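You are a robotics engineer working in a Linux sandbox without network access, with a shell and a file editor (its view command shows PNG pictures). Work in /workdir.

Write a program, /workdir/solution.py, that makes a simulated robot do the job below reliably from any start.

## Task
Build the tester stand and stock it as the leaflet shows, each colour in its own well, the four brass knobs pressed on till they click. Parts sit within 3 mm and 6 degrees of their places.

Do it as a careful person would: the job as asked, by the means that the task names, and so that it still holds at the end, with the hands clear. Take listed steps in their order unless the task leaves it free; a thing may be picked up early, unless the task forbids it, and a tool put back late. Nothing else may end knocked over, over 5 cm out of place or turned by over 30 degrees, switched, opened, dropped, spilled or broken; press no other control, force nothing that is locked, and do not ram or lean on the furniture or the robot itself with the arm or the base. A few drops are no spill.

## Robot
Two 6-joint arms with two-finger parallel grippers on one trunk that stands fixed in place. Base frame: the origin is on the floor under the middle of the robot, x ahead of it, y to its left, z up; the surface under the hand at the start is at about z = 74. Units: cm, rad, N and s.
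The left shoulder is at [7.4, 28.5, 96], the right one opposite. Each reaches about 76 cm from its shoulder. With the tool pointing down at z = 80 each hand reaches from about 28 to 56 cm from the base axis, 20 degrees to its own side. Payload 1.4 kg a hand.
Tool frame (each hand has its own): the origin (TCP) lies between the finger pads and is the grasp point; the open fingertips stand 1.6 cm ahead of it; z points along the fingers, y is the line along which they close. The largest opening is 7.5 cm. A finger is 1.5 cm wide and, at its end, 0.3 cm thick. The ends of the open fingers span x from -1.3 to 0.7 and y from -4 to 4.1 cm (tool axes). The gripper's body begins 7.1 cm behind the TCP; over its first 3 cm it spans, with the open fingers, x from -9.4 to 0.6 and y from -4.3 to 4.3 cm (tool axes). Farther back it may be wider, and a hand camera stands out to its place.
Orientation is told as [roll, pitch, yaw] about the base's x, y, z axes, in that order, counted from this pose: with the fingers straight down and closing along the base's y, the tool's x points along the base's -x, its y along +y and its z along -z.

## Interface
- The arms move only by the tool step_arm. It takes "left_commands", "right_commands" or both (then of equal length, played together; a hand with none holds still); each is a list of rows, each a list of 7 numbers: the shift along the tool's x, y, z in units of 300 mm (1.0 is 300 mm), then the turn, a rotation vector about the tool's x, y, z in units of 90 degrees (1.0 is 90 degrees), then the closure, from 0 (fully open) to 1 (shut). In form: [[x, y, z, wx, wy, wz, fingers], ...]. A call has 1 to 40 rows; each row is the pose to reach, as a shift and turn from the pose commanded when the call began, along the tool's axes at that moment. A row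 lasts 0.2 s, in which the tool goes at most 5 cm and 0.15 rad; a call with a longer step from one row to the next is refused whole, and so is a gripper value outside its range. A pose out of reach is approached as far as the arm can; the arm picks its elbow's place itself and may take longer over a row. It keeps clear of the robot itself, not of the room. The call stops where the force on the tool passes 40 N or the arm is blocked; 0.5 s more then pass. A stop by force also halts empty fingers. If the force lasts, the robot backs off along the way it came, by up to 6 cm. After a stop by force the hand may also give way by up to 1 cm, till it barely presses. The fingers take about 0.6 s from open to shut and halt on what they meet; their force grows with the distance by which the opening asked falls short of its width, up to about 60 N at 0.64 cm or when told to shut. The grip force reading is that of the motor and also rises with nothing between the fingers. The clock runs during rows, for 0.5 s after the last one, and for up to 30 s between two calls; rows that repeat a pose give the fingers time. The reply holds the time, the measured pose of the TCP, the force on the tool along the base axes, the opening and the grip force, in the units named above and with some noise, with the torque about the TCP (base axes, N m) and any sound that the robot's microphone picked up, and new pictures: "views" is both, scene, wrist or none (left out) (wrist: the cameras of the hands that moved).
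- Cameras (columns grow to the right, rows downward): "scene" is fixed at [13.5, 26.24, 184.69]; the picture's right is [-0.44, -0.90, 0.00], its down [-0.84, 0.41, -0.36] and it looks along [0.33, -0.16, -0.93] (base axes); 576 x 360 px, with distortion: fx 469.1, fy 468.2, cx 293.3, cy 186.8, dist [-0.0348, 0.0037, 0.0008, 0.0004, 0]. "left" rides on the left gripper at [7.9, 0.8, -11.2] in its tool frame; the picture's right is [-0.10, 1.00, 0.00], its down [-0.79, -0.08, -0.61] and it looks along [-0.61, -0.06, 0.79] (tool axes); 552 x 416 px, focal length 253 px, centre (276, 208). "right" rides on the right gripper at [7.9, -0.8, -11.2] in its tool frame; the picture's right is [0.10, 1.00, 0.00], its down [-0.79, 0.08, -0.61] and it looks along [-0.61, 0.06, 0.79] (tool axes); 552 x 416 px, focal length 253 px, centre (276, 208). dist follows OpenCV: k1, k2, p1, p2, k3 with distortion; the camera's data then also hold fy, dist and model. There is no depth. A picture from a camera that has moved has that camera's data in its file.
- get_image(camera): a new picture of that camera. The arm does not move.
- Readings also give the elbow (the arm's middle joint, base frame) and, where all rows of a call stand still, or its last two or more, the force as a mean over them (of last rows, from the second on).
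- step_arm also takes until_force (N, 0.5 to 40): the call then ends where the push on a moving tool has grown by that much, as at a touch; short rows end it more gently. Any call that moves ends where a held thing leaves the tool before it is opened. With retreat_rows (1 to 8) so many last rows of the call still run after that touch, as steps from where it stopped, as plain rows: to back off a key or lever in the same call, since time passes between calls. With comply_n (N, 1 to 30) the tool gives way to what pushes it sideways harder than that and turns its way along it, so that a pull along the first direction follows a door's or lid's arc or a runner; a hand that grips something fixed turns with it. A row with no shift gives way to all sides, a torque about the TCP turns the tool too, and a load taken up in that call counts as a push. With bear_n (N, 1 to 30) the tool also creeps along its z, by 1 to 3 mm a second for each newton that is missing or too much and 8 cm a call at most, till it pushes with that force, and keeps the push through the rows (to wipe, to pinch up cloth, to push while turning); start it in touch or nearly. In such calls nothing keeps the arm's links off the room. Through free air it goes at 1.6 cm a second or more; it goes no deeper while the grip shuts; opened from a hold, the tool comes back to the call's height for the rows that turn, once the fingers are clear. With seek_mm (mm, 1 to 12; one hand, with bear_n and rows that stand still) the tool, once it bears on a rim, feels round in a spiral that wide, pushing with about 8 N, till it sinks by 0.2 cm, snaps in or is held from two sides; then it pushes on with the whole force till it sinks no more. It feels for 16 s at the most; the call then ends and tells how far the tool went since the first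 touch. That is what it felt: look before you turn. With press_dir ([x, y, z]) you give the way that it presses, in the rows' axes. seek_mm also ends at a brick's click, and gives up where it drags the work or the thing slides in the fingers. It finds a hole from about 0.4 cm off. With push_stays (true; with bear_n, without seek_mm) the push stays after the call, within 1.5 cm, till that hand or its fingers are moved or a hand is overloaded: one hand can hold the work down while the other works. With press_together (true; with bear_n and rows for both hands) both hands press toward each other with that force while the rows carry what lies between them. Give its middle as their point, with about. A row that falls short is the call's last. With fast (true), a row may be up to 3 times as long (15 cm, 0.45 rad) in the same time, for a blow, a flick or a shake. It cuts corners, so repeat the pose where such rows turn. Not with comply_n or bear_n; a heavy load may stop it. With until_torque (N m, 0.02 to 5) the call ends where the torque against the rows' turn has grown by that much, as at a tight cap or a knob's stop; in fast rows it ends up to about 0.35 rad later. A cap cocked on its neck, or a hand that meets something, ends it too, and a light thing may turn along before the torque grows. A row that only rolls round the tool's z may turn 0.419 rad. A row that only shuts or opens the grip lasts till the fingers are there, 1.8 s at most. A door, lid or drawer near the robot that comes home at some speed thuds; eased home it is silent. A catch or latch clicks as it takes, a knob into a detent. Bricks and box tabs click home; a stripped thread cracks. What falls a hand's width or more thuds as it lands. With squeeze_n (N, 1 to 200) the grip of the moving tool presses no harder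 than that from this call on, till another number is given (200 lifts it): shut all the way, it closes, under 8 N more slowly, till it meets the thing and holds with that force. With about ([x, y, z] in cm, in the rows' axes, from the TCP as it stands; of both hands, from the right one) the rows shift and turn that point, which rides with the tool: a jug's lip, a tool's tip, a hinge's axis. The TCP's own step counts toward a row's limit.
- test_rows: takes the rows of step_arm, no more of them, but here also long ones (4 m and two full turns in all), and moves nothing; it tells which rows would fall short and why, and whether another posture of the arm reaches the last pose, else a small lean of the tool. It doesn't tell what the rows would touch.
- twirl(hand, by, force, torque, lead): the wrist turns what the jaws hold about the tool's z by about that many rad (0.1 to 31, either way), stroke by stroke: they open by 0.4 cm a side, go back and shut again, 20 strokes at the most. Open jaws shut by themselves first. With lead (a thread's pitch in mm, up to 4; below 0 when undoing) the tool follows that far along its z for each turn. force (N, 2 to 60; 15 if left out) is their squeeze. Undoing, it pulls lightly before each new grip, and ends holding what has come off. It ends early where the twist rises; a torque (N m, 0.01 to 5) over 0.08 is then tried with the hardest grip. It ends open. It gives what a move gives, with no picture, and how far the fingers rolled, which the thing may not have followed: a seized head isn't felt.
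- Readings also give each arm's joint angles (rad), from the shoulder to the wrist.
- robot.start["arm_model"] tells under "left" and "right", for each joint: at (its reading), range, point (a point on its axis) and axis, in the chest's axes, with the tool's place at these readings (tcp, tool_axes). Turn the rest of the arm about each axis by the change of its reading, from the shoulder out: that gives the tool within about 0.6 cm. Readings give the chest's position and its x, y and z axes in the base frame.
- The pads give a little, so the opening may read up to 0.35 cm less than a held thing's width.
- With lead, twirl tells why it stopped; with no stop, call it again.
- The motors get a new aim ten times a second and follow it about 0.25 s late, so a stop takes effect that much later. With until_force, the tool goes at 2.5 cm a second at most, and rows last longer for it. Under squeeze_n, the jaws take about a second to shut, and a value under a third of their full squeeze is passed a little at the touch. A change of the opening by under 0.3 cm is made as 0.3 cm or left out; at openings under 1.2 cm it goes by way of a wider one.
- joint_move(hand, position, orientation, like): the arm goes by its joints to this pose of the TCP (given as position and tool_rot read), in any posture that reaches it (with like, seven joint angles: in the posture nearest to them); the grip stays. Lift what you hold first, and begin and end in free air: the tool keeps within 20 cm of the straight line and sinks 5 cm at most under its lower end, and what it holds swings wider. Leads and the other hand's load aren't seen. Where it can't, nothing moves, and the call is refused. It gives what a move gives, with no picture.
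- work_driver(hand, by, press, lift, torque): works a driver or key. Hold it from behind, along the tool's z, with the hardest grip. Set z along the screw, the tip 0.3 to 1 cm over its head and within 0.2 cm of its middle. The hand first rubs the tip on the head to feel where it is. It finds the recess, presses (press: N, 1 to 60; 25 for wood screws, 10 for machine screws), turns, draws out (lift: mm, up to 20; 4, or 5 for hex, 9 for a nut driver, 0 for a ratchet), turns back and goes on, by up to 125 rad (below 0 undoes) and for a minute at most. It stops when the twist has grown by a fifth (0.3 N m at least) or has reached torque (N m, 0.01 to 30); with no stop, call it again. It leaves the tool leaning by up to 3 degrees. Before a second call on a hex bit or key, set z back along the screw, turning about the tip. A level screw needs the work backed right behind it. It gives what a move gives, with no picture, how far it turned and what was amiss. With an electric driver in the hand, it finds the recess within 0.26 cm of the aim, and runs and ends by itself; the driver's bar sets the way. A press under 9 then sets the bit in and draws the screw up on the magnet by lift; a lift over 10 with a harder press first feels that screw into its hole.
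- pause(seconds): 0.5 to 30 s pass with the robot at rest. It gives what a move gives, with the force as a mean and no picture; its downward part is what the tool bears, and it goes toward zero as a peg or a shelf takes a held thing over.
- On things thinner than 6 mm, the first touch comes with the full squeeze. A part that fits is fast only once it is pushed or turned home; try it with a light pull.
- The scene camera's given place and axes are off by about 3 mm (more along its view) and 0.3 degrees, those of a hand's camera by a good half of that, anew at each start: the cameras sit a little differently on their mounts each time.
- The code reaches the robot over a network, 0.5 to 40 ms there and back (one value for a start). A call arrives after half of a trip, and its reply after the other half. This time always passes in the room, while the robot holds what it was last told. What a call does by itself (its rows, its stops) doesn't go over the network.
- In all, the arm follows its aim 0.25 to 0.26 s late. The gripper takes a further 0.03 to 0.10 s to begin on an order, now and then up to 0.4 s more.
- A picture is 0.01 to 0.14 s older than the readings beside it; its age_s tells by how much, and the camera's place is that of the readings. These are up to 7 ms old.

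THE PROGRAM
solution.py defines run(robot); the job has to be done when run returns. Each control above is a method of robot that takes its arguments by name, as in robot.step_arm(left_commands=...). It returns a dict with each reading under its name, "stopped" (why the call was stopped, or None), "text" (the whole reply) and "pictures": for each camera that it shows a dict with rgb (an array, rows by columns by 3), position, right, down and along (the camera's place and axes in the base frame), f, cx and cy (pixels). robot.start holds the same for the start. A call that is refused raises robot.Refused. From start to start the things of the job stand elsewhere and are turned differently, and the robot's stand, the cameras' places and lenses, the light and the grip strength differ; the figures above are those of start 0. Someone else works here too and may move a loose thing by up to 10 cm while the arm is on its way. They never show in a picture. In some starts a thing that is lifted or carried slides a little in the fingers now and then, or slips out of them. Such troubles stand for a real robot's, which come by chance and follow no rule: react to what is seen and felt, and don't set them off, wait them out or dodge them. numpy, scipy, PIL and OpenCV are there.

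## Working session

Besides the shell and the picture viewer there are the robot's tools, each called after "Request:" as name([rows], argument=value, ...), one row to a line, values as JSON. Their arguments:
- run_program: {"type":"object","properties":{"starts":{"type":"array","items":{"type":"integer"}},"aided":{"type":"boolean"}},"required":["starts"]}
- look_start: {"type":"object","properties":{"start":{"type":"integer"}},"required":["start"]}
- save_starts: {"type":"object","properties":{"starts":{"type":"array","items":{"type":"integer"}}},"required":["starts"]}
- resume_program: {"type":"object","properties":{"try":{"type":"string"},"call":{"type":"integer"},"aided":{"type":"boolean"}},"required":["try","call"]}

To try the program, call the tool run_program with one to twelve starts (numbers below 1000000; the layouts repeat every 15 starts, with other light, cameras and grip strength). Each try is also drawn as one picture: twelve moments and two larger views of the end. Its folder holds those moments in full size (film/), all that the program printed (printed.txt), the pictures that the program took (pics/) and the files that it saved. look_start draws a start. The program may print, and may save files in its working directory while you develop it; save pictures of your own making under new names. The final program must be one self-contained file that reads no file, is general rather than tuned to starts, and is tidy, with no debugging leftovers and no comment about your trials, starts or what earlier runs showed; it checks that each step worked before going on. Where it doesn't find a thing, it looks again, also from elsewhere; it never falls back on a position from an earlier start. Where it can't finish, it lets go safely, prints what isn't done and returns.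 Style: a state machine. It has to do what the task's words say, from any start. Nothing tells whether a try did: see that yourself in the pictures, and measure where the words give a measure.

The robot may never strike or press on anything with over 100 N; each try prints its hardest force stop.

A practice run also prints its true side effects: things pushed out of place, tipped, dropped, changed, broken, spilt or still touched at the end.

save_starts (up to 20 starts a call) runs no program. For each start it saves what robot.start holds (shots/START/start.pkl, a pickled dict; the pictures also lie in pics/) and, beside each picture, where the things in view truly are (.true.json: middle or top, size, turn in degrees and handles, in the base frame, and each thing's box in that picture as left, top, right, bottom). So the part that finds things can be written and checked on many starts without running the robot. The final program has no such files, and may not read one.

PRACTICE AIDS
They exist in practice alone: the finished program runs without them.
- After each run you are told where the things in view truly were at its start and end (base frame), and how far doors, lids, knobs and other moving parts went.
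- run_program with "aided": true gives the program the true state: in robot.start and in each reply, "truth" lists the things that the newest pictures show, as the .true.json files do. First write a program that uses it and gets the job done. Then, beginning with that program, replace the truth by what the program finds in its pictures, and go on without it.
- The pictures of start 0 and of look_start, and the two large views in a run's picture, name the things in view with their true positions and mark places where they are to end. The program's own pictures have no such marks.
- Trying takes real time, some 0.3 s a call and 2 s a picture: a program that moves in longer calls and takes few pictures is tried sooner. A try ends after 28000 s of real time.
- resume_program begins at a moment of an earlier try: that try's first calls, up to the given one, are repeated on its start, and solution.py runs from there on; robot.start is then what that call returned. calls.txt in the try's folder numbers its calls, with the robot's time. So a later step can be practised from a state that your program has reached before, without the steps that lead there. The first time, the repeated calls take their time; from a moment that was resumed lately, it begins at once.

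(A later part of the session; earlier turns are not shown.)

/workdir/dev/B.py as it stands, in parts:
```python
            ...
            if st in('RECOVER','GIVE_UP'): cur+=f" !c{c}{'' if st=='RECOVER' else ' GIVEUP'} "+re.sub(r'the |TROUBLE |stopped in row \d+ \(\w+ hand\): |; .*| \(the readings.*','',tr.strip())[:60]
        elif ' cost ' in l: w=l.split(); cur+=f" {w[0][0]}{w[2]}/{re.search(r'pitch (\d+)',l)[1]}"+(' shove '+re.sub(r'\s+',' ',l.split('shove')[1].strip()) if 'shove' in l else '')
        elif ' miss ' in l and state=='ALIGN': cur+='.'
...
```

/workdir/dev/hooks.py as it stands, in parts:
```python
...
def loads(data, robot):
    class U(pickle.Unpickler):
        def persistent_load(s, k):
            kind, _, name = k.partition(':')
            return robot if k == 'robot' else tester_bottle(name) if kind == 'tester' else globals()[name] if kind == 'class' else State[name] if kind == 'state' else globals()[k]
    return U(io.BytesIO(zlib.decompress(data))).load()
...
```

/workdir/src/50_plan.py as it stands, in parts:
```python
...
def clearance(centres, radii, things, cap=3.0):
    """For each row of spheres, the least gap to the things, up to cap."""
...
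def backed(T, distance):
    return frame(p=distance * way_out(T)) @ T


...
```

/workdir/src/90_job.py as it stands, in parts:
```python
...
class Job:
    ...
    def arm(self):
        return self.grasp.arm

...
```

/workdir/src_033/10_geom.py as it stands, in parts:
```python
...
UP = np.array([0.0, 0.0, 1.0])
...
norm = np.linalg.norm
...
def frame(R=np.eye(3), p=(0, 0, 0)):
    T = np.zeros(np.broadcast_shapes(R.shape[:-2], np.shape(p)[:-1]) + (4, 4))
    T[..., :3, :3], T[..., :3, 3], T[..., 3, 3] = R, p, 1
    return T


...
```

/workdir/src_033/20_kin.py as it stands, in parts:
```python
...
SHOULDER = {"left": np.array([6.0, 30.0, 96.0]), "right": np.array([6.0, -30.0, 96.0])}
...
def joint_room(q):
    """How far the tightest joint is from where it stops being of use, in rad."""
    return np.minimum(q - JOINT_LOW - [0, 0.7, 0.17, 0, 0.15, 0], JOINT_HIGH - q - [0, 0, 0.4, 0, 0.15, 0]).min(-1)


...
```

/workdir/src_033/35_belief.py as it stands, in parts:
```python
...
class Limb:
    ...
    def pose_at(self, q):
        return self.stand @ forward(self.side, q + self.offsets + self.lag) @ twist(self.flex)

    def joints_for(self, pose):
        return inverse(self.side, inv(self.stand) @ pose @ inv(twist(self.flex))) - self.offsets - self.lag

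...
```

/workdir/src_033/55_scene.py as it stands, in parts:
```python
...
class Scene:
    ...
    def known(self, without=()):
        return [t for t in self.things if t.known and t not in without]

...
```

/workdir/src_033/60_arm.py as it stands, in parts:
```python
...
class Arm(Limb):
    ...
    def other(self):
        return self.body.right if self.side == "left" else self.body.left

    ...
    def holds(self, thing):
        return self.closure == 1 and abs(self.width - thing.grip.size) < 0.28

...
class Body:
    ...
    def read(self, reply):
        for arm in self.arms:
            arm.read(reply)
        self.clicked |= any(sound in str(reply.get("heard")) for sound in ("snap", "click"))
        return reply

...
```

View /workdir/runs/034_start52/film.png

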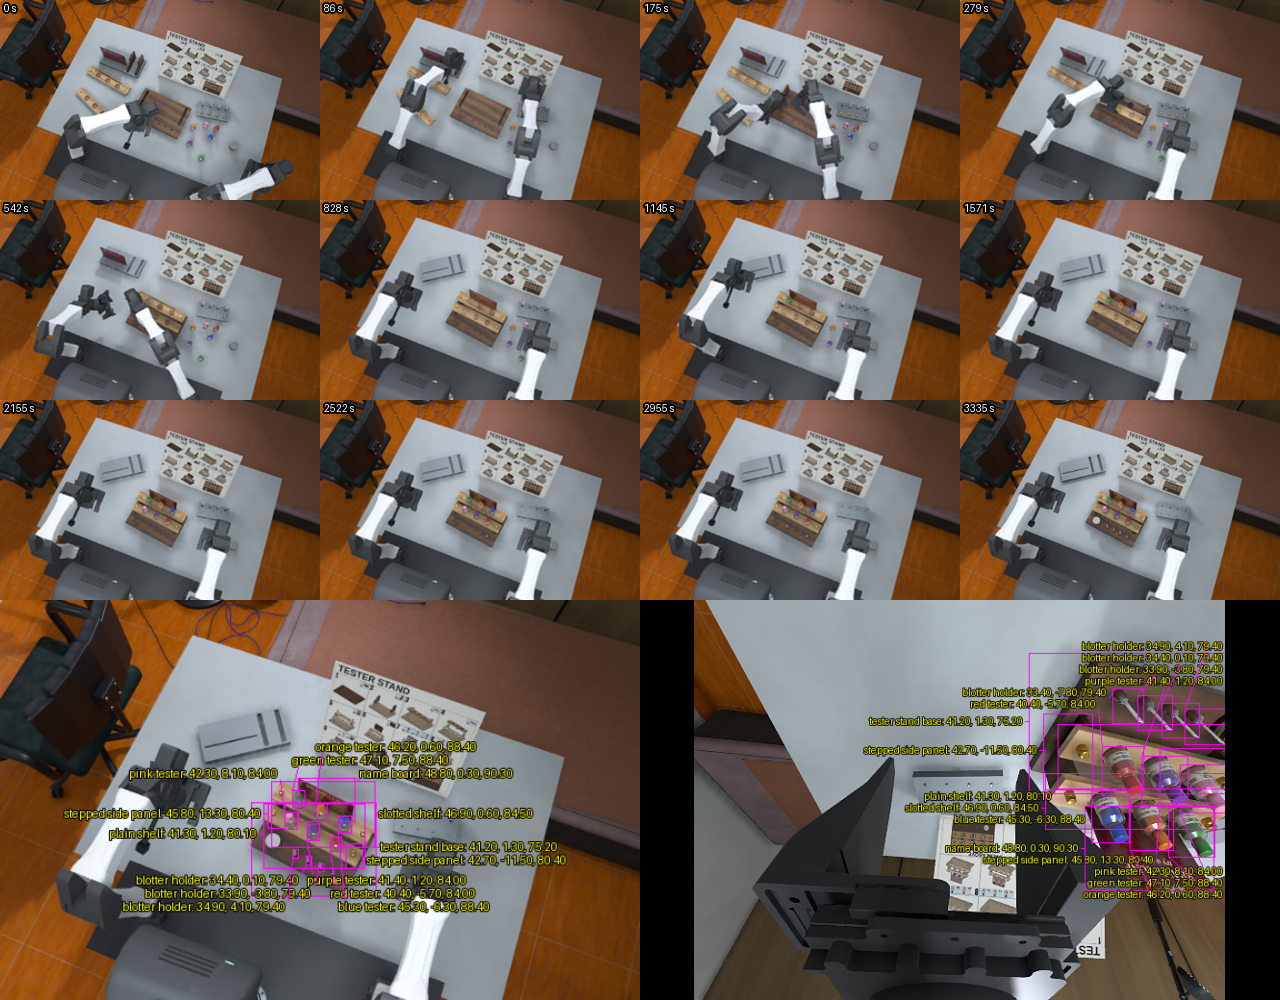

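```bash
cd /workdir && sed -i "s/elif ' cost ' in l: w=l.split()/elif ' cost ' in l and 'pitch' in l: w=l.split()/" dev/B.py && python3 dev/B.py 034 | grep -v start52 | sed 's/ | /\n/g' | awk '/^034/{printf "\n%s: ",$1} /!|<|shove|end/{printf "%s | ", $0}'; echo; cat dev/R.py; grep -n "c31[0-9] \|c35[0-9] " runs/034_start52/log.txt | cut -c1-220 | head -50
```

```text
034_start51: 034_start51 c24 side pa l1.5/50 !c35 right arm fell short. | c294 name bo l4.8/28 shove rack [-20. -0.3 0. 0. 0. 14. ] | c637  == end c655 t1403 | 
034_start53: c275 knob r0.1/25...~~~ !c308 knob didn't go in. | c330 name bo l2.4/52 shove rack [ 0. 0. -0. 0. -0. 14.] | c699  == end c728 t1531 | 
034_start54: c306 name bo l2.3/34 shove rack [-20. 0.8 0. 0. -0. 24. ] | c371 green t r0.6/40.~~~~ !c400 green tester didn't go in. | c665 blotter r0.3/25.~~~ !c689 blotter holder didn't go in. | c745  == end c762 t1608 | 
034_start55: c118 slotted l0.7/0 shove slotted shelf [-19.8 -2.5 -0. -0. -0. 14. ] | c136 slotted l0.1/15 shove base [-19.9 -2. 0. -0. 0. 14. ] | c302 name bo l4.5/49 shove rack [-98.5 39.1 0. 0. 0. 24. ] | c362 green t l2.0/49 shove rack [ 54.6 -51.7 0. 0. -0. -16.3] | c623 blotter r0.1/25..~~~~~ !c653 blotter holder didn't go in.~~~ !c671 blotter holder didn't go in. | c751  == end c760 t1612 | 
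034_start56: c142 slotted r0.1/20 shove base [-20. -1.4 0. 0. 0. 24. ] | c321 name bo l4.2/49 shove rack [-20.9 -13.7 -0. 0. -0. 14. ] | c633 blotter r0.1/25...~~~~~ !c666 blotter holder didn't go in. | c740  == end c749 t1555 | 
034_start57: c283 knob r0.1/20..~~~ !c315 knob didn't go in.~ | c339 name bo l3.1/40 shove rack [-37. 17.4 0. 0. 0. 24. ] | c358 name bo l0.0/15 shove base [-37.4 -6.6 0. 0. 0. 6. ] | c412 green t l1.3/49 shove rack [ 33.7 -30. -0. 0. 0. -20.1] | c650 blotter r0.3/30.. !c681 blotter holder isn't seated | c810  == end c819 t1718 | 
034_start58: c159 slotted r0.1/15 shove base [-0. -0. -0. -0. 0. 14.] | c323 name bo l2.7/60.. !c356 name board isn't seated | c711  == end c720 t1526 | 
034_start59: c145 slotted l0.5/10 shove slotted shelf [-0. 0. 0. -0. -0. 24.] | c331 name bo l3.2/34 shove rack [-12.9 21.4 0. 0. -0. 14. ] | c588 blotter r0.1/25.~~~ !c610 blotter holder didn't go in.~ | c660 blotter r0.1/25.~~~ !c686 blotter holder didn't go in.. | c767  == end c776 t1615 | 
034_start60: c120 slotted l0.0/15 shove base [-39.4 10.7 0. 0. 0. 0. ] | c267 knob r0.1/20.~~ !c290 knob didn't go in. | c311 name bo l1.1/52 shove rack [-10.6 38.9 0. 0. -0. 24. ] | c366 green t l1.0/49 shove rack [-10.8 -50.8 0. 0. -0. -26.6] | c450 blue te r0.3/30.~~~ !c471 blue tester didn't go in. | c491 pink te r0.3/35 !c501 right arm held thing left tool | c653 blotter r0.1/25...~~~ !c689 blotter holder didn't go in.~ | c762 jar r0.2/30.~~~ !c787 jar didn't go in. | c807  !c831 name board isn't to be seen | c837  == end c845 t1808 | 
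034_start61: c27 side pa l0.3/35 !c38 place for side panel has been moved. | c129 plain s l0.3/10 shove plain shelf [-33.5 -22.4 -0. 0. 0. -14. ] | c179 slotted r0.2/25 shove base [-38. -0.7 0. 0. 0. 24. ] | c320 knob r0.1/20..~~ !c350 knob didn't go in. | c373 knob r0.0/20..~~~~ !c404 knob didn't go in. | c427 name bo l0.7/43 shove rack [-0. 0. -0. 0. -0. 38.] | c452 name bo l2.9/60...... !c494 can't line up name board. | c515 green t l0.6/40 shove rack [-13.4 -23.4 -0. 0. 0. -38.5] | c867  == end c886 t1805 | 
034_start62: c86 plain s l0.4/5 shove plain shelf [17.7 9.4 0. 0. -0. 24. ] | c302 name bo l3.2/34 shove rack [ 3. 14.7 0. -0. -0. 24. ] | c583 blotter r0.2/25.~~~ !c606 blotter holder didn't go in. | c691  == end c708 t1467 | 
# offline replay: job,pics,truth = at(run,call)
exec(open('/workdir/dev/S.py').read())
import os,json
exec(open('/workdir/dev/hooks.py').read())
LOGF=sys.stdout; os.makedirs('/workdir/tmp/o',exist_ok=True)
def png_for(d,side,meta):
    for f in sorted(glob.glob(f'{d}/pics/*_{side}.json')):
        j=json.load(open(f))
        if j.get('age_s')==meta.get('age_s') and np.allclose(j['position'],meta['position']): return f[:-4]+'png'
def at(run,call):
    d=f'/workdir/runs/{run}'; data,raw,truth=pickle.load(open(f'{d}/b{call:04d}.pkl','rb')); job=loads(data,None); pics={}
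    for side,meta in raw.items():
        arm=getattr(job.body,side); rgb=cv2.cvtColor(cv2.imread(png_for(d,side,meta)),cv2.COLOR_BGR2RGB)
        pics[side]=job.body.picture(dict(meta,rgb=rgb),arm); pics[side].number=call
    DEV['truth']=truth; DEV['job']=job
    return job,pics,truth
def show(needed=(),scale=.7,cols=2,crop=None):
    os.chdir('/workdir/tmp/o')
    for f in glob.glob('*.jpg'): os.remove(f)
    flush_fits(needed); mont(sorted(glob.glob('*.jpg')),'/workdir/tmp/m.png',scale,cols,crop=crop); os.chdir('/workdir')
Thing.settled=False
Thing.last_seen=None
498:  c310 644.1 l let_go.rest n3 dq[ 0  0 -2  2 -1 -2] p[67.72 24.25 76.38] w4.86 F[0.1, 0.0, -0.4] 
499:  c311 646.1 l straight.follow n7 dq[ -24 -137  115   39  -11  -21] p[66.06 23.38 80.07] w4.86 F[9.9, -2.2, -2.5] 
500:   pic c312 l: rack 0.89/240/0.6 [-0.7 -0.3  0.2  0.  -0.3 -0. ]
502:== c312 t647 PLAN name board (12)
505:== c312 t647 PICK name board (12)
506:  c313 653.9 r travel.follow n15 dq[-521 -531   37  573 -195 -596] p[ 28.96 -30.08 100.89] w2.96 F[3.4, 1.4, 2.4] 
507:== c313 t654 RECOVER name board (12) TROUBLE no clear way for the left arm
508:  c314 660.0 l let_go.rest n1 dq[ 2 -1  4 -3  1  0] p[65.97 23.36 80.07] w3.57 F[2.8, -0.7, 0.4] 
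509:  c315 661.1 l let_go.rest n3 dq[ 1  3 -6  5 -3 -2] p[66.04 23.41 80.17] w3.57 F[4.4, -1.5, -0.4] 
510:  c316 663.5 l straight.follow n9 dq[ -25 -138   71   74  -36  -34] p[64.43 22.88 84.91] w3.57 F[10.4, -1.2, -2.3] 
511:== c316 t664 SEARCH name board (12)
512:  c317 668.0 l travel.follow n15 dq[ 278 -242  219  258  598  486] p[55.38 31.11 85.88] w7.45 F[7.5, -0.6, -0.5] 
513:   pic c318 l: rack 0.85/303/1.6 [ 1.2  1.7  0.6 -0.3 -0.2 -0.5]
514:  c319 675.6 l travel.follow n24 dq[-809 -230  246  231 -105 -609] p[33.62  1.67 87.86] w7.45 F[-4.4, 5.3, -2.0] 
565:  c350 748.8 l insert.rest n1 dq[ 2  0 -2  0  2  0] p[48.63  0.58 93.61] w0.3 F[2.2, 1.6, 2.3] 
566:   pic c351 l: name bo 0.87/30/0.5 [-0.1  0.  -0.   0.1  0.1  0.1]; slotted 0.90/162/1.0 [-0.3 -0.6  0.2  0.  -0.2  0.1]
567:   pic c351 r: name bo 1.00/34/0.6 [ 0.1  0.1 -0.6  0.1  0.  -0. ]; slotted 0.89/273/0.6 [ 0.2 -0.4  0.1  0.  -0.1 -0. ]
570:== c351 t750 RELEASE name board (12)
571:  c352 751.5 l let_go.rest n1 dq[ 0 -2  5 -6 -1 -4] p[48.62  0.54 93.52] w0.3 F[2.0, 0.0, -0.9] 
572:  c353 752.7 l let_go.rest n3 dq[0 0 1 0 0 0] p[48.61  0.54 93.52] w3.61 F[1.5, -0.7, 1.1] 
573:  c354 755.2 l straight.follow n9 dq[  48    6 -181  253   15   73] p[48.62  2.79 97.66] w3.61 F[-7.2, 0.7, -2.2] 
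574:   pic c355 l: name bo 0.95/114/2.0 [-1.3 -0.4 -2.   1.4  0.3 -0.5]; slotted 0.90/113/0.4 [-0.1  0.2 -0.1 -0.1 -0.  -0. ]
575:   pic c355 r: name bo 1.00/40/1.6 [ 0.2  0.7  1.  -0.4  0.  -0. ]; slotted 0.87/272/0.3 [ 0.2 -0.2  0.   0.  -0.1  0. ]
578:== c355 t756 PLAN green tester (11)
580:== c355 t756 SHOVE green tester (11)
581:  c356 764.2 r travel.follow n21 dq[-831 -457 -186 1221 -570 -471] p[ 28.92 -30.01 100.79] w7.49 F[1.0, 0.7, -2.2] 
582:  c357 772.8 l travel.follow n29 dq[  342  -938   917   103  -938 -1199] p[ 28.77  29.87 100.87] w4.83 F[4.6, -1.0, 2.3] 
583:  c358 774.4 r travel.follow n5 dq[0 0 0 3 3 1] p[ 28.89 -30.04 100.9 ] w7.49 F[-0.2, 1.0, -2.2] 
584:== c358 t774 RECOVER green tester (11) TROUBLE no clear way for the left arm
585:== c358 t774 SURVEY green tester (11)
586:  c359 777.7 l travel.follow n5 dq[-1  2 -1  0 -4 -1] p[ 28.76  29.95 100.86] w7.49 F[-4.3, -0.5, -3.4] 
```

```bash
cd /workdir && cat > tmp/r1.py <<'E'
exec(open('dev/R.py').read())
job=loads(open(sys.argv[1],'rb').read(),None); sc=job.scene; g=job.shoving.grasp if 'shove' in sys.argv[1] else job.grasp; arm=g.arm; t=g.thing
arm.width=t.grip.opening
hold=t.pose@g.holds[0]
for d in (0.4,2,4.5):
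    q=arm.joints_for(backed(hold,d))
    print(d,q,'room',joint_room(q),'clear',arm.clearance(q[None],sc.known(),other_at=arm.other.q), [(x.name,arm.clearance(q[None],[x])[0].round(2)) for x in sc.known() if arm.clearance(q[None],[x])[0]<2.5])
goal=q
print('now',arm.q,arm.clearance(arm.q[None],sc.known()))
def side_steps(q):
    pose = arm.pose_at(q)
    back = (SHOULDER[arm.side] - pose[:3, 3]) * (1, 1, 0)
    moves = [up * UP + away * back / norm(back) for up in (0, 3, 7, 12, 18) for away in (0, 4, 9, 16)]
    stops = arm.joints_for(frame(p=np.array(moves)) @ pose)
    return moves,stops
for m,s in zip(*side_steps(goal)):
    path=np.linspace(goal,s,8); print(m,joint_room(s).round(2),arm.clearance(path,sc.known(),other_at=arm.other.q))
E
python3 tmp/r1.py runs/034_start52/s0355_shove.pkl; cat src/20_kin.py
```

```text
0.4 [-0.2   1.22  0.92  0.34 -0.57 -0.52] room 0.5031904081422365 clear [-0.49] [('base', np.float64(0.97)), ('rack', np.float64(-0.49)), ('side panel', np.float64(1.51)), ('side panel', np.float64(1.51)), ('name board', np.float64(1.51)), ('slotted shelf', np.float64(1.51)), ('plain shelf', np.float64(1.51)), ('tray', np.float64(1.51)), ('knob', np.float64(1.51)), ('knob', np.float64(1.51)), ('knob', np.float64(1.51)), ('knob', np.float64(1.51)), ('blotter holder', np.float64(1.51)), ('blotter holder', np.float64(1.51)), ('blotter holder', np.float64(1.51)), ('blotter holder', np.float64(1.51)), ('easel', np.float64(1.51)), ('leaflet', np.float64(1.51)), ('green tester', np.float64(1.51)), ('orange tester', np.float64(1.51)), ('blue tester', np.float64(1.51)), ('pink tester', np.float64(1.51)), ('purple tester', np.float64(1.51)), ('red tester', np.float64(1.51)), ('jar', np.float64(1.51))]
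2 [-0.21  1.17  0.96  0.35 -0.57 -0.53] room 0.545526513250285 clear [0.97] [('base', np.float64(1.51)), ('rack', np.float64(0.97)), ('side panel', np.float64(1.8))]
4.5 [-0.22  1.1   1.01  0.38 -0.58 -0.54] room 0.5966178834621152 clear [0.74] [('side panel', np.float64(0.77)), ('slotted shelf', np.float64(0.74))]
now [-0.34  0.76  0.94  1.15  0.96  1.29] [1.88]
[0. 0. 0.] 0.6 [0.74 0.74 0.74 0.74 0.74 0.74 0.74 0.74]
[-3.98  0.44  0.  ] 0.8 [ 0.74  0.34 -0.03 -0.36 -0.6  -0.68 -0.67 -0.66]
[-8.94  1.    0.  ] 0.79 [ 0.74 -0.05 -0.66 -0.79 -0.8  -0.78 -0.8  -1.27]
[-15.9    1.78   0.  ] 0.62 [ 0.74 -0.53 -0.97 -1.05 -1.08 -1.14 -1.22  0.1 ]
[0. 0. 3.] 0.56 [0.74 0.54 0.38 0.27 0.22 0.22 0.21 0.2 ]
[-3.98  0.44  3.  ] 0.8 [ 0.74  0.08 -0.57 -1.2  -1.73 -1.95 -1.95 -1.95]
[-8.94  1.    3.  ] 0.79 [ 0.74 -0.38 -1.48 -1.99 -2.08 -2.08 -2.07 -1.7 ]
[-15.9    1.78   3.  ] 0.65 [ 0.74 -0.99 -2.04 -2.35 -2.39 -0.45  0.72  2.25]
[0. 0. 7.] 0.46 [0.74 0.39 0.31 0.34 0.44 0.81 1.39 2.1 ]
[-3.98  0.44  7.  ] 0.8 [ 0.74 -0.14 -0.74 -1.23 -1.31 -0.6   0.32  0.62]
[-8.94  1.    7.  ] 0.79 [ 0.74 -0.67 -1.76 -2.02 -1.26 -0.82 -0.1   1.2 ]
[-15.9    1.78   7.  ] 0.71 [ 0.74 -1.38 -2.24 -1.69 -0.68  0.91  3.    3.  ]
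[ 0.  0. 12.] 0.25 [0.74 0.45 0.63 1.2  2.29 3.   3.   3.  ]
[-3.98  0.44 12.  ] 0.7 [ 0.74 -0.17 -0.56 -0.02  1.34  2.54  3.    3.  ]
[-8.94  1.   12.  ] 0.79 [ 0.74 -0.72 -1.45 -0.03  0.66  1.83  3.    3.  ]
[-15.9    1.78  12.  ] 0.77 [ 0.74 -1.38 -1.17 -0.41  1.41  3.    3.    3.  ]
[ 0.  0. 18.] -0.35 [0.74 1.41 3.   3.   3.   3.   3.   3.  ]
[-3.98  0.44 18.  ] 0.44 [0.74 0.06 0.52 2.42 3.   3.   3.   3.  ]
[-8.94  1.   18.  ] 0.79 [ 0.74 -0.57  0.07  2.04  3.    3.    3.    3.  ]
[-15.9    1.78  18.  ] 0.78 [ 0.74 -1.26  0.58  2.03  3.    3.    3.    3.  ]


# ---------------------------------------------------------------- arm kinematics
# Joints: swing, shoulder, elbow, wrist pitch, wrist bend, roll; the same signs on both arms.

TOOL_DOWN = np.diag([-1.0, 1.0, -1.0])
SHOULDER = {"left": np.array([6.0, 30.0, 96.0]), "right": np.array([6.0, -30.0, 96.0])}
MIRROR = {"left": 1.0, "right": -1.0}
UPPER_ARM, FOREARM, WRIST_LINK = 26.4, np.array([24.5, 0.0, 6.0]), 7.4
WRIST_IN_TOOL = np.array([-4.4, 0.0, -16.63])
JOINT_LOW = np.array([-2.5, -1.535, 0.245, -1.535, -1.535, -2.059])
JOINT_HIGH = np.array([2.5, 2.059, 3.054, 1.535, 1.535, 2.059])


def linkage(side, q):
    """The tool's pose, and each joint's point and axis."""
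    R1 = rot_z(q[..., 0])
    R2 = R1 @ rot_y(q[..., 1])
    R3 = R2 @ rot_y(q[..., 2] - np.pi / 2)
    R4 = R3 @ rot_y(q[..., 3] - np.pi / 2)
    R5 = R4 @ rot_x(-q[..., 4])
    R6 = R5 @ rot_z(-q[..., 5]) @ TOOL_DOWN
    shoulder = SHOULDER[side] + 2.0 * R1[..., 0]
    elbow = shoulder + UPPER_ARM * R2[..., 2]
    pitch = elbow + R3 @ FOREARM
    wrist = pitch - WRIST_LINK * R4[..., 2]
    points = np.stack([SHOULDER[side] + 0 * shoulder, shoulder, elbow, pitch, wrist, wrist], -2)
    axes = np.stack([R1[..., 2], R1[..., 1], R1[..., 1], R1[..., 1], -R4[..., 0], -R5[..., 2]], -2)
    return frame(R6, wrist - R6 @ WRIST_IN_TOOL), points, axes


def forward(side, q):
    return linkage(side, q)[0]


def jacobian(side, q, point):
    """How a point that rides on the tool shifts (rows 0 to 2) and turns (3 to 5) with each joint."""
    _, points, axes = linkage(side, q)
    return np.vstack([np.cross(axes, point - points).T, axes.T])


def inverse(side, T):
    """The joints for a tool pose; beyond the arm's reach, the elbow comes out under its limit."""
    x, y, z = np.moveaxis(apply(T, WRIST_IN_TOOL) - SHOULDER[side], -1, 0)
    swing = np.arctan2(y, x)
    along = (rot_z(-swing) @ T[..., :3, :3])[..., 2]
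    bend = -np.arcsin(np.clip(along[..., 1], -1, 1))
    lean = np.arctan2(-along[..., 0], -along[..., 2])
    out, up = np.hypot(x, y) - 2.0 + WRIST_LINK * np.sin(lean), z + WRIST_LINK * np.cos(lean)
    forearm = norm(FOREARM)
    cosine = (out ** 2 + up ** 2 - UPPER_ARM ** 2 - forearm ** 2) / (2 * UPPER_ARM * forearm)
    fold = np.arccos(np.clip(cosine, -1, 1))
    elbow = fold + np.arctan2(FOREARM[2], FOREARM[0])
    shoulder = np.arctan2(out, up) - np.arctan2(forearm * np.sin(fold), UPPER_ARM + forearm * np.cos(fold))
    rest = np.swapaxes(rot_z(swing) @ rot_y(lean) @ rot_x(-bend), -1, -2) @ T[..., :3, :3] @ TOOL_DOWN
    pitch = lean - shoulder - elbow + np.pi
    return np.stack([swing, shoulder, elbow - 2 * np.maximum(cosine - 1, 0), pitch, bend, -yaw_of(rest)], -1)


def joint_room(q):
    """How far the tightest joint is from where it stops being of use, in rad."""
    return np.minimum(q - JOINT_LOW - [0, 0.7, 0.17, 0, 0.15, 0], JOINT_HIGH - q - [0, 0, 0.4, 0, 0.15, 0]).min(-1)


def within_reach(q, margin=0.0):
    return np.clip(q, JOINT_LOW + 0.02 + margin, JOINT_HIGH - 0.02 - margin)


def tool_pose(position, yaw=0.0, pitch=0.0):
    """Fingers down, then leant forward by pitch and turned to face yaw."""
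    return frame(rot_z(yaw) @ rot_y(-np.asarray(pitch)) @ TOOL_DOWN, position)
```

```bash
cd /workdir && grep -n -B6 -A8 "TROUBLE the right arm fell" runs/034_start51/log.txt | cut -c1-330; echo; grep -n -B12 -A12 "TROUBLE the name board isn't to be seen" runs/034_start60/log.txt | cut -c1-260
```

```text
39-  c32 91.8 l straight.follow n9 dq[  0 -61  -9  82   0   1] p[62.34 13.89 80.57] w1.15 F[0.6, 0.1, -5.0] 
40-   pic c33 l: rack 0.78/291/3.9; side pa 0.87/54/1.0 [-0.3  1.1 -0.   0.2  0.3 -0.1]
41-      true [17.89 17.71  8.2 ] z[76.5, 87.9] yaw0 est [17.94 17.7   8.31] yaw-0.1
42-== c33 t92 CARRY side panel (20)
43-  c34 98.0 l travel.follow n21 dq[-711  218 -609  686 -475 -611] p[ 45.12 -15.77  83.68] w1.15 F[-3.3, 7.9, 0.1] 
44-  c35 105.9 r travel.follow n37 dq[ -162  -574   408   749  -484 -1396] p[ 41.59 -32.64  93.84] w7.51 F[6.5, 0.3, 1.0]  right hand out of reach, approached as far as the arm can: row 19 (row 19: the arm would meet the other arm; short by 1.7 cm and 0.087 rad)
45:== c35 t106 RECOVER side panel (20) TROUBLE the right arm fell short
46-  c36 106.7 l recover.rest n1 dq[ 0  1 -3  2 -2 -1] p[ 45.19 -15.81  83.7 ] w1.15 F[-1.3, 3.1, 0.1] 
47-  c37 108.0 l straight.follow n4 dq[  0  -4 -19   9  -5   1] p[ 45.41 -16.06  84.4 ] w1.15 F[0.2, 1.2, -3.2] 
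48-   pic c38 l: side pa 0.93/71/1.7 [ 0.1 -0.5 -0.1 -0.1 -0.1 -0. ]
49-   pic c38 r: side pa 0.82/126/1.4 [-0.8  0.9 -0.4  0.  -0.  -0. ]; !side pa 0.84/126/1.2 [-0.7  1.2 -0.5  0.3 -0.1  0.1]; !side pa 0.84/126/1.1 [-0.7  1.1 -0.3  0.7 -0.3  0.2]
50-      true [  1.72 -12.57  11.9 ] z[80.3, 91.6] yaw0 est [  1.7  -12.63  11.97] yaw0.0
51-== c38 t109 CARRY side panel (20)
52-  c39 110.8 l sync n0 dq[ 1  1 -2  0  1  1] p[ 45.66 -16.01  84.06] w1.15 F[2.3, -4.7, 0.4] 
53-  c40 112.6 l travel.follow n5 dq[ -2  -4  38 -17   8 -11] p[ 45.19 -15.65  83.11] w1.15 F[2.6, -6.0, -1.7] 

1411-  c823 1749.0 l straight.follow n8 dq[ -50  -35  254 -297  -19 -105] p[54.06  2.43 95.28] w3.61 F[-0.5, 1.2, 2.5] 
1412-  c824 app 0345 left[-7  2 -3  0 -6 -3] [-1.2 -2.9 -0.9] drift[ 0 -6  1  3  4  3]
1413-   pic c825 l: name bo 0.99/85/2.7 [ 0.2  0.1 -0.  -0.   0.2  0.5]
1414-      true [ 8.11  0.02 16.3 ] z[84.1, 96.6] yaw0 est [ 8.12 -0.02 16.34] yaw0.4
1415-     miss 1.3 [ 2.   0.7  0.7  0.1 -1.2 -0.2] h0.20
1416-  c826 1754.6 l straighten.rest n10 dq[-2  1 -2  1  0  1] p[53.93  1.9  95.18] w0.62 F[0.8, 0.0, -1.3] 
1417-  c827 1755.3 l let_go.rest n1 dq[-1  2 -4  4  1  2] p[53.91  1.86 95.22] w0.62 F[2.8, 0.1, -0.2] 
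1418-  c828 1756.5 l let_go.rest n3 dq[ 1 -2  3 -4 -1 -3] p[53.93  1.88 95.16] w3.63 F[4.9, -0.1, 0.8] 
1419-  c829 1758.8 l straight.follow n9 dq[  55   47 -289  345   20  116] p[53.94  4.71 99.95] w3.63 F[-11.0, -0.3, -3.4] 
1420-  c830 1760.4 l travel.follow n5 dq[  9   3  56 -47  24  -9] p[54.1   4.85 98.73] w3.63 F[7.8, -0.5, 1.8] 
1421-   pic c831 l: !base 0.67/303/1.0; !name bo 0.20/81/0.8 [ 0.6 -0.1  0.3  0.1 -3.  -0.1]; !name bo 0.96/83/4.8 [-1.9  0.4  0.1 -0.  -4.6 -4.2]
1422-      true [ 7.61 -0.   16.3 ] z[84.1, 96.6] yaw0 est [ 8.12 -0.02 16.34] yaw0.4
1423:== c831 t1761 RECOVER  (0) TROUBLE the name board isn't to be seen
1424-== c831 t1761 SURVEY  (0)
1425-  c832 1768.3 l travel.follow n29 dq[  242 -1116  1150    90 -1103 -1166] p[ 28.99  29.92 101.07] w7.5 F[4.4, -0.8, 2.6] 
1426-  c833 1771.7 r travel.follow n14 dq[-702  -37 -258  699 -182 -276] p[ 29.04 -30.03 100.9 ] w7.5 F[-0.2, 0.1, -3.5] 
1427-  c835 1776.3 l travel.follow n10 dq[   1  239  -46 -451   -6   -5] p[41.7  30.08 97.83] w7.5 F[-4.3, -0.6, -3.1] 
1428-  c836 1778.9 r travel.follow n10 dq[  -5  240  -68 -443   -4    3] p[ 42.03 -30.08  97.87] w7.5 F[-3.1, 0.8, -1.7] 
1429-== c837 t1780 PLAN  (0)
1430-== c837 t1780 INSPECT  (0)
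1431-  c838 1783.7 l travel.follow n13 dq[-524 -261  370 -268   -7  -23] p[34.15 14.43 95.72] w7.5 F[4.2, -0.5, 2.0] 
1432-  c840 1789.0 r travel.follow n15 dq[ 704 -190  321 -258  187  274] p[32.82 -8.99 95.73] w7.5 F[4.5, 3.1, 1.4] 
1433-== c841 t1790 STRAIGHTEN  (0)
1434-  c842 1796.5 l travel.follow n25 dq[  278  1126 -1488   621  1101  1198] p[54.51  5.01 99.54] w3.6 F[-0.6, 0.4, -0.2] 
1435-   pic c843 l: name bo 0.79/107/0.6 [ 0.3  0.1  0.3 -0.  -1.1 -0.1]
```

```bash
cd /workdir && for r in 029 030 031 034; do echo -n "$r: "; cat runs/${r}_start*/log.txt | grep -o "TROUBLE.*" | sed 's/TROUBLE the //; s/[a-z]* tester/tester/' | sort | uniq -c | sort -rn | awk '{$1=$1; printf "%s; ", $0}'; echo; done; cat dev/ins.py dev/ins2.py | head -60
```

```text
029: 6 blotter holder didn't go in; 2 side panel didn't go in; 1 jar didn't go in; 1 blotter holder isn't to be seen; 
030: 10 blotter holder didn't go in; 8 left arm can't reach; 3 tester didn't go in; 3 knob didn't go in; 2 right arm stopped in row 6 (right hand): the held thing left the tool; the commanded pose is now the measured one; 2 jar didn't go in; 2 TROUBLE no clear way for the left arm; 1 slotted shelf isn't to be seen; 1 side panel didn't go in; 1 right arm stopped in row 8 (right hand): the held thing left the tool; the commanded pose is now the measured one; 1 right arm stopped in row 3 (right hand): the held thing left the tool; the commanded pose is now the measured one; 1 right arm stopped in row 10 (right hand): the held thing left the tool; the commanded pose is now the measured one; 1 name board isn't seated; 1 jar isn't to be seen; 
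031: 9 tester isn't to be seen; 6 tester didn't go in; 3 knob didn't go in; 2 fingers didn't close on the tester; 2 blotter holder didn't go in; 1 slotted shelf has been moved; 1 side panel didn't go in; 1 right arm stopped in row 9 (right hand): the held thing left the tool; the commanded pose is now the measured one; 1 right arm stopped in row 6 (right hand): the held thing left the tool; the commanded pose is now the measured one; 1 rack isn't to be seen; 1 left arm stopped in row 5 (left hand): the force on the tool passed its limit at 40 N (the readings are from after the stop); the commanded pose is now the measured one; 1 left arm fell short; 1 jar didn't go in; 1 fingers didn't close on the rack; 1 TROUBLE no room to grasp the name board; 
034: 73 TROUBLE no clear way for the left arm; 9 blotter holder didn't go in; 5 knob didn't go in; 2 tester didn't go in; 1 right arm stopped in row 5 (right hand): the held thing left the tool; the commanded pose is now the measured one; 1 right arm fell short; 1 place for the side panel has been moved; 1 name board isn't to be seen; 1 name board isn't seated; 1 jar didn't go in; 1 blotter holder isn't seated; 1 TROUBLE can't line up the name board; 
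# ins.py RUN... [name filter]: each insertion: predicted miss, moves of the tool, result
import sys,re,glob,os,numpy as np
flt=[a for a in sys.argv[1:] if not a[0].isdigit()]
for d in [d for a in sys.argv[1:] if a[0].isdigit() for d in sorted(glob.glob(f'/workdir/runs/{a}*'))]:
    L=open(d+'/log.txt').read().split('\n')
    for i,l in enumerate(L):
        m=re.match(r'== c(\d+) t\d+ INSERT (.*) \(',l)
        if not m or flt and not any(f in m[2] for f in flt): continue
        miss=re.search(r'\[(.*?)\] h(.*)',L[i-1]); P=[];res='';err=''
        for k in L[i+1:]:
            if k.startswith('== '): res=k.split()[3]; break
            p=re.search(r' (sink.follow|sink.bear|wiggle) .*dq\[(.*?)\] p\[(.*?)\]',k)
            if p: P.append((p[1][-4],np.array(p[3].split(),float),p[2]))
            if 'error' in k: err=re.search(r'\[(.*?)\]',k)[1]
        end=P[-1][1]
        f=lambda v:' '.join(f'{x:4.1f}' for x in v)
        print(os.path.basename(d)[2:].replace('start',''),f'c{m[1]:4}',f'{m[2][:8]:8}','miss',f(np.array(miss[1].split(),float)[:2]),'h',miss[2],'| land-end',f((P[0][1]-end)*10),'| b1',f((P[1][1]-end)*10) if len(P)>1 else '',''.join(p[0] for p in P).replace('l','').replace('b','.').replace('g','~'),'| err',f(np.array(err.split(),float)[:3]),res[:3])
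import sys,subprocess,re,collections,numpy as np
out=subprocess.run(['python3','/workdir/dev/ins.py']+sys.argv[1:],capture_output=True,text=True).stdout
D=collections.defaultdict(list);F=collections.Counter()
for l in out.strip().split('\n'):
    name=re.search(r'c\d+ +(.*?) +miss',l)[1]; name='tester' if name.split()[0] in 'green orange blue pink purple red'.split() else name
    num=lambda s:[float(x) for x in re.findall(r'-?\d+\.\d+',s)]
    p=l.split('|'); 
    if l.endswith('REC'): F[name]+=1; continue
    v=num(p[0])[:2]+num(p[1])[:2]+num(p[3])[:3]
    if len(v)==7: D[name].append(v)
np.set_printoptions(precision=1,suppress=True,floatmode='fixed')
for k,v in D.items(): v=np.array(v); print(f'{k:9} n{len(v):3} fail{F[k]:2} miss',v[:,:2].mean(0),'land-end',v[:,2:4].mean(0),v[:,2:4].std(0),'err',v[:,4:].mean(0),v[:,4:].std(0))
```

```bash
cd /workdir && python3 dev/ins2.py 034; python3 dev/ins.py 034 blotter | cut -c1-170
```

```text
side pan  n 29 fail 0 miss [-0.2  0.1] land-end [ 0.4 -0.0] [0.6 0.6] err [-0.0 -0.2  0.4] [0.6 0.3 0.4]
plain sh  n 12 fail 0 miss [0.2 0.2] land-end [ 0.6 -0.6] [0.9 0.5] err [-0.5  0.4  0.4] [0.4 0.3 0.1]
slotted   n 12 fail 0 miss [0.0 0.1] land-end [0.2 0.3] [0.5 0.5] err [-0.1 -0.1  0.7] [0.5 0.5 0.7]
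knob      n 48 fail 5 miss [-0.1  0.1] land-end [-0.1 -0.1] [0.6 0.8] err [0.1 0.3 1.2] [0.6 0.6 0.5]
name boa  n 13 fail 0 miss [-0.0 -0.1] land-end [0.1 0.2] [0.8 0.7] err [ 0.4  0.0 -0.1] [0.3 0.6 0.4]
tester    n 72 fail 2 miss [-0.2 -0.0] land-end [0.5 0.4] [0.5 0.4] err [-0.3 -0.1  0.2] [0.4 0.3 0.2]
blotter   n 49 fail 9 miss [-0.1 -0.1] land-end [0.2 0.2] [0.6 0.4] err [ 0.2 -0.2  0.1] [0.4 0.2 0.6]
jar       n 12 fail 1 miss [ 0.0 -0.1] land-end [ 0.1 -0.1] [0.6 0.6] err [0.0 0.0 1.3] [0.5 0.5 0.9]
4_51 c516  blotter  miss  0.2  0.4 h 0.81 | land-end  0.3  0.0 12.0 | b1  0.8  0.0  9.3 .... | err -0.0 -0.3 -0.4 REL
4_51 c542  blotter  miss -0.5 -0.6 h 0.83 | land-end  0.2  0.8 12.2 | b1  0.2  0.8 12.0 .~~~~~.. | err  0.4 -0.4 -0.0 REL
4_51 c574  blotter  miss  0.1  0.2 h 0.69 | land-end -0.3 -0.3 11.2 | b1 -0.1 -0.2  4.6 ... | err  0.1 -0.0 -0.2 REL
4_51 c599  blotter  miss -0.0  0.2 h 0.73 | land-end  0.4  0.5 12.8 | b1  0.4  0.5 12.7 .~... | err  0.2 -0.3 -0.1 REL
4_52 c907  blotter  miss -0.4 -0.2 h 0.94 | land-end  1.5  0.5 13.0 | b1 -0.1 -0.2 10.6 .... | err -0.2 -0.3 -0.1 REL
4_52 c990  blotter  miss -0.2  0.1 h 0.60 | land-end  0.2 -0.3 13.0 | b1  0.3 -0.2 10.5 .... | err  0.5 -0.1 -0.4 REL
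4_52 c1070 blotter  miss -0.1  0.2 h 0.89 | land-end -1.5 -0.3  1.7 | b1 -1.8 -0.4  1.3 .~~~ | err  4.2 -0.3 11.9 REC
4_52 c1088 blotter  miss -0.5 -0.4 h 0.73 | land-end -0.3  0.0 10.3 | b1 -0.4  0.1  2.4 ... | err  0.3  0.1 -0.2 REL
4_52 c1169 blotter  miss  0.4 -0.8 h 0.73 | land-end  0.2  0.5 12.7 | b1  0.1  0.0  4.4 .... | err  0.2  0.2 -0.3 REL
4_53 c585  blotter  miss  0.2  0.4 h 0.90 | land-end  0.2 -0.4 11.7 | b1  0.4 -0.3  5.3 ... | err  0.6 -0.1 -0.3 REL
4_53 c611  blotter  miss  0.2 -0.0 h 0.83 | land-end -0.5  0.0 11.2 | b1 -0.1  0.1  4.6 ... | err  0.5 -0.2  0.3 REL
4_53 c637  blotter  miss -0.3 -0.4 h 0.90 | land-end  0.2  0.1 11.2 | b1 -0.1 -0.2  4.9 ... | err -0.1 -0.4  0.0 REL
4_53 c662  blotter  miss -0.1  0.3 h 0.72 | land-end  0.4 -0.3 12.6 | b1  0.0 -0.2 10.3 .... | err  0.5 -0.3 -0.2 REL
4_54 c597  blotter  miss -0.1  0.4 h 0.94 | land-end -0.5 -0.5 11.5 | b1 -0.5 -0.6  5.1 ... | err  0.7  0.2 -0.1 REL
4_54 c629  blotter  miss -0.1 -0.5 h 0.79 | land-end -0.2  0.8 11.1 | b1  0.0  0.3  5.0 ... | err  0.3 -0.5  0.1 REL
4_54 c655  blotter  miss  0.6 -0.4 h 0.75 | land-end -0.6  0.2 11.2 | b1 -0.2 -0.2  2.8 ... | err -0.2  0.0  0.2 REL
4_54 c682  blotter  miss -0.2  0.7 h 0.81 | land-end -0.6  1.3  0.8 | b1 -0.7  1.2  0.6 .~~~ | err  0.8 -1.3 11.6 REC
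4_54 c699  blotter  miss -0.4  0.3 h 0.81 | land-end  1.0  0.7 13.7 | b1  0.8  0.6 12.9 ..... | err  0.2 -0.3  0.2 REL
4_55 c584  blotter  miss -0.5 -0.1 h 0.83 | land-end  1.1  0.5 13.0 | b1 -0.2  0.1  8.7 .... | err  0.1 -0.0  0.1 REL
4_55 c612  blotter  miss -0.8 -0.3 h 0.90 | land-end  0.5  1.0 11.8 | b1  0.1  0.6 10.6 .... | err  0.2 -0.5 -0.2 REL
4_55 c644  blotter  miss -0.5 -0.5 h 0.59 | land-end -0.5  1.7  2.1 | b1 -0.4  1.6  2.0 .~~~~~ | err  1.7 -1.2 10.5 REC
4_55 c664  blotter  miss  0.1 -0.4 h 0.73 | land-end -5.9  2.5  0.2 | b1 -5.9  2.6  0.1 .~~~ | err  8.2 -6.1 12.2 REC
4_55 c683  blotter  miss  0.4  0.2 h 1.02 | land-end  0.3  0.0 10.6 | b1  0.2 -0.1  3.5 ... | err -0.2 -0.1  0.4 REL
4_55 c714  blotter  miss  0.3 -0.7 h 0.83 | land-end -0.9  0.3 11.3 | b1 -0.1  0.4  2.7 ... | err  0.3 -0.0 -0.1 REL
4_56 c590  blotter  miss -0.7  0.2 h 1.07 | land-end  1.7  0.7 12.8 | b1  0.3  0.1  9.4 .... | err -0.5  0.0  0.4 REL
4_56 c623  blotter  miss -0.2 -0.1 h 0.97 | land-end -0.1 -0.1 11.8 | b1 -0.4 -0.4  5.4 ... | err  0.2 -0.0  0.3 REL
4_56 c657  blotter  miss -0.2  0.6 h 0.52 | land-end  0.0  1.0  1.9 | b1  0.1  0.8  1.9 .~~~~~ | err -0.8 -1.5 11.1 REC
4_56 c676  blotter  miss -0.6 -0.1 h 0.87 | land-end  2.0  0.7 14.0 | b1  0.3  0.2 10.1 .... | err -0.6  0.2  0.1 REL
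4_56 c705  blotter  miss -0.3  0.3 h 0.84 | land-end  0.0 -0.1 11.9 | b1 -0.3 -0.5  5.5 .... | err  0.2  0.1  0.1 REL
4_57 c638  blotter  miss  0.4  0.1 h 0.93 | land-end  0.0  0.2 11.0 | b1  0.3  0.5 11.0 .~... | err -0.2 -0.4  0.3 REL
4_57 c671  blotter  miss  0.2 -0.1 h 0.98 | land-end -0.3 -0.1 11.1 | b1 -0.1  0.0  5.8 ... | err -0.6  0.3  4.3 REL
4_57 c711  blotter  miss  0.0 -0.1 h 0.80 | land-end  0.3  0.3  9.5 | b1  0.3  0.4  0.7 ... | err  0.2 -0.3  0.2 REL
4_57 c743  blotter  miss -0.4 -0.0 h 0.83 | land-end  0.6  0.2 11.7 | b1  0.5  0.1 10.5 .... | err -0.1 -0.1  0.3 REL
4_57 c769  blotter  miss -0.8  0.1 h 0.87 | land-end  0.0 -0.1 10.5 | b1  0.1 -0.1  2.8 ... | err  0.7 -0.2 -0.2 REL
4_58 c568  blotter  miss -0.4  0.7 h 0.85 | land-end  0.1  0.2 12.3 | b1 -0.5  0.4 10.0 .... | err  0.4 -0.4 -0.0 REL
4_58 c606  blotter  miss -0.5 -0.1 h 0.88 | land-end -0.8  0.1 10.9 | b1 -0.8  0.1  5.9 .... | err  0.9 -0.1 -0.1 REL
4_58 c644  blotter  miss  0.3 -0.7 h 0.77 | land-end -1.0  0.3 11.4 | b1  0.0  0.3  9.0 .... | err  0.5  0.3 -0.2 REL
4_58 c673  blotter  miss -0.4  0.3 h 0.94 | land-end  0.0 -0.2 10.8 | b1  0.1 -0.2  5.4 ... | err  0.3 -0.4  0.1 REL
4_59 c603  blotter  miss -0.3  0.5 h 0.85 | land-end -5.0 -2.1  0.4 | b1 -5.0 -2.1  0.3 .~~~ | err  5.1  0.6 12.5 REC
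4_59 c620  blotter  miss -0.2  0.4 h 0.86 | land-end  1.1  0.4 11.8 | b1  1.1  0.5 12.0 .~.. | err -0.5 -0.5  0.6 REL
4_59 c648  blotter  miss  0.3 -0.8 h 0.65 | land-end -0.7  0.4 12.2 | b1 -1.0  0.4 12.1 .~... | err  0.3 -0.1  0.1 REL
4_59 c678  blotter  miss -0.2  0.8 h 0.56 | land-end -3.9 -0.4  1.6 | b1 -4.5 -1.1  0.6 ..~~~ | err  5.9 -2.9 12.1 REC
4_59 c699  blotter  miss  1.0 -0.2 h 0.87 | land-end  0.7 -0.1 11.0 | b1  0.5 -0.4  2.3 ... | err -0.1 -0.3  0.2 REL
4_59 c728  blotter  miss  0.3 -0.2 h 0.80 | land-end -0.1  0.1 11.4 | b1  0.2  0.0  4.5 ... | err  0.1 -0.1 -0.2 REL
4_60 c612  blotter  miss -0.3  0.1 h 0.81 | land-end  0.3 -0.3 10.8 | b1 -0.1  0.0  4.5 ... | err  0.2 -0.4 -0.1 REL
4_60 c641  blotter  miss  0.2 -0.6 h 0.75 | land-end  0.0  1.1 13.0 | b1 -0.1  1.1 12.1 ..... | err  0.2 -0.1 -0.3 REL
4_60 c682  blotter  miss  0.3  0.2 h 0.84 | land-end -3.6 -2.5  0.1 | b1 -3.4 -2.5 -0.1 .~~~ | err  5.0  1.4 11.8 REC
4_60 c698  blotter  miss  0.4 -0.1 h 0.85 | land-end -0.3  0.7 12.1 | b1  0.2  1.1 12.3 .~... | err  0.0 -0.2 -0.2 REL
4_60 c728  blotter  miss -0.5  0.1 h 0.65 | land-end  0.3  0.0 10.2 | b1  0.2 -0.2  0.5 .. | err  0.3 -0.4 -0.3 REL
4_61 c736  blotter  miss -0.0 -0.2 h 0.88 | land-end -0.3  0.3 11.5 | b1 -0.4  0.3  5.1 ... | err  0.4 -0.1 -0.1 REL
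4_61 c766  blotter  miss -0.6  0.5 h 0.85 | land-end  0.4  0.4 10.7 | b1 -0.5  0.0  4.3 ... | err  0.2 -0.4  0.0 REL
4_61 c795  blotter  miss  0.2 -0.6 h 0.69 | land-end  0.4 -0.6 12.9 | b1 -0.7 -0.1 10.8 .... | err  0.1  0.4  0.1 REL
4_61 c827  blotter  miss -0.2 -0.8 h 0.59 | land-end  0.4  0.4 11.4 | b1 -0.4  0.1  7.7 .... | err -0.4  0.3  0.2 REL
4_62 c542  blotter  miss -0.0 -0.0 h 0.70 | land-end  0.0 -0.1 11.2 | b1  0.0 -0.1  4.4 ... | err -0.0 -0.3 -0.2 REL
4_62 c573  blotter  miss -0.5  0.6 h 0.84 | land-end  0.2  0.2 12.0 | b1  0.3  0.0  5.5 ... | err  0.2 -0.6 -0.1 REL
4_62 c599  blotter  miss -0.7 -0.3 h 0.82 | land-end -2.6 -0.9  0.4 | b1 -2.4 -1.0  0.5 .~~~ | err  5.2 -1.6 12.0 REC
4_62 c618  blotter  miss -0.1 -0.7 h 0.94 | land-end  0.3  1.0 11.7 | b1 -0.2  0.5  4.6 ... | err -0.1 -0.3  0.2 REL
4_62 c645  blotter  miss -0.0 -0.7 h 0.77 | land-end -0.6  0.5 12.4 | b1 -0.2  0.2  8.5 .... | err  1.4 -0.3 -0.2 REL
```

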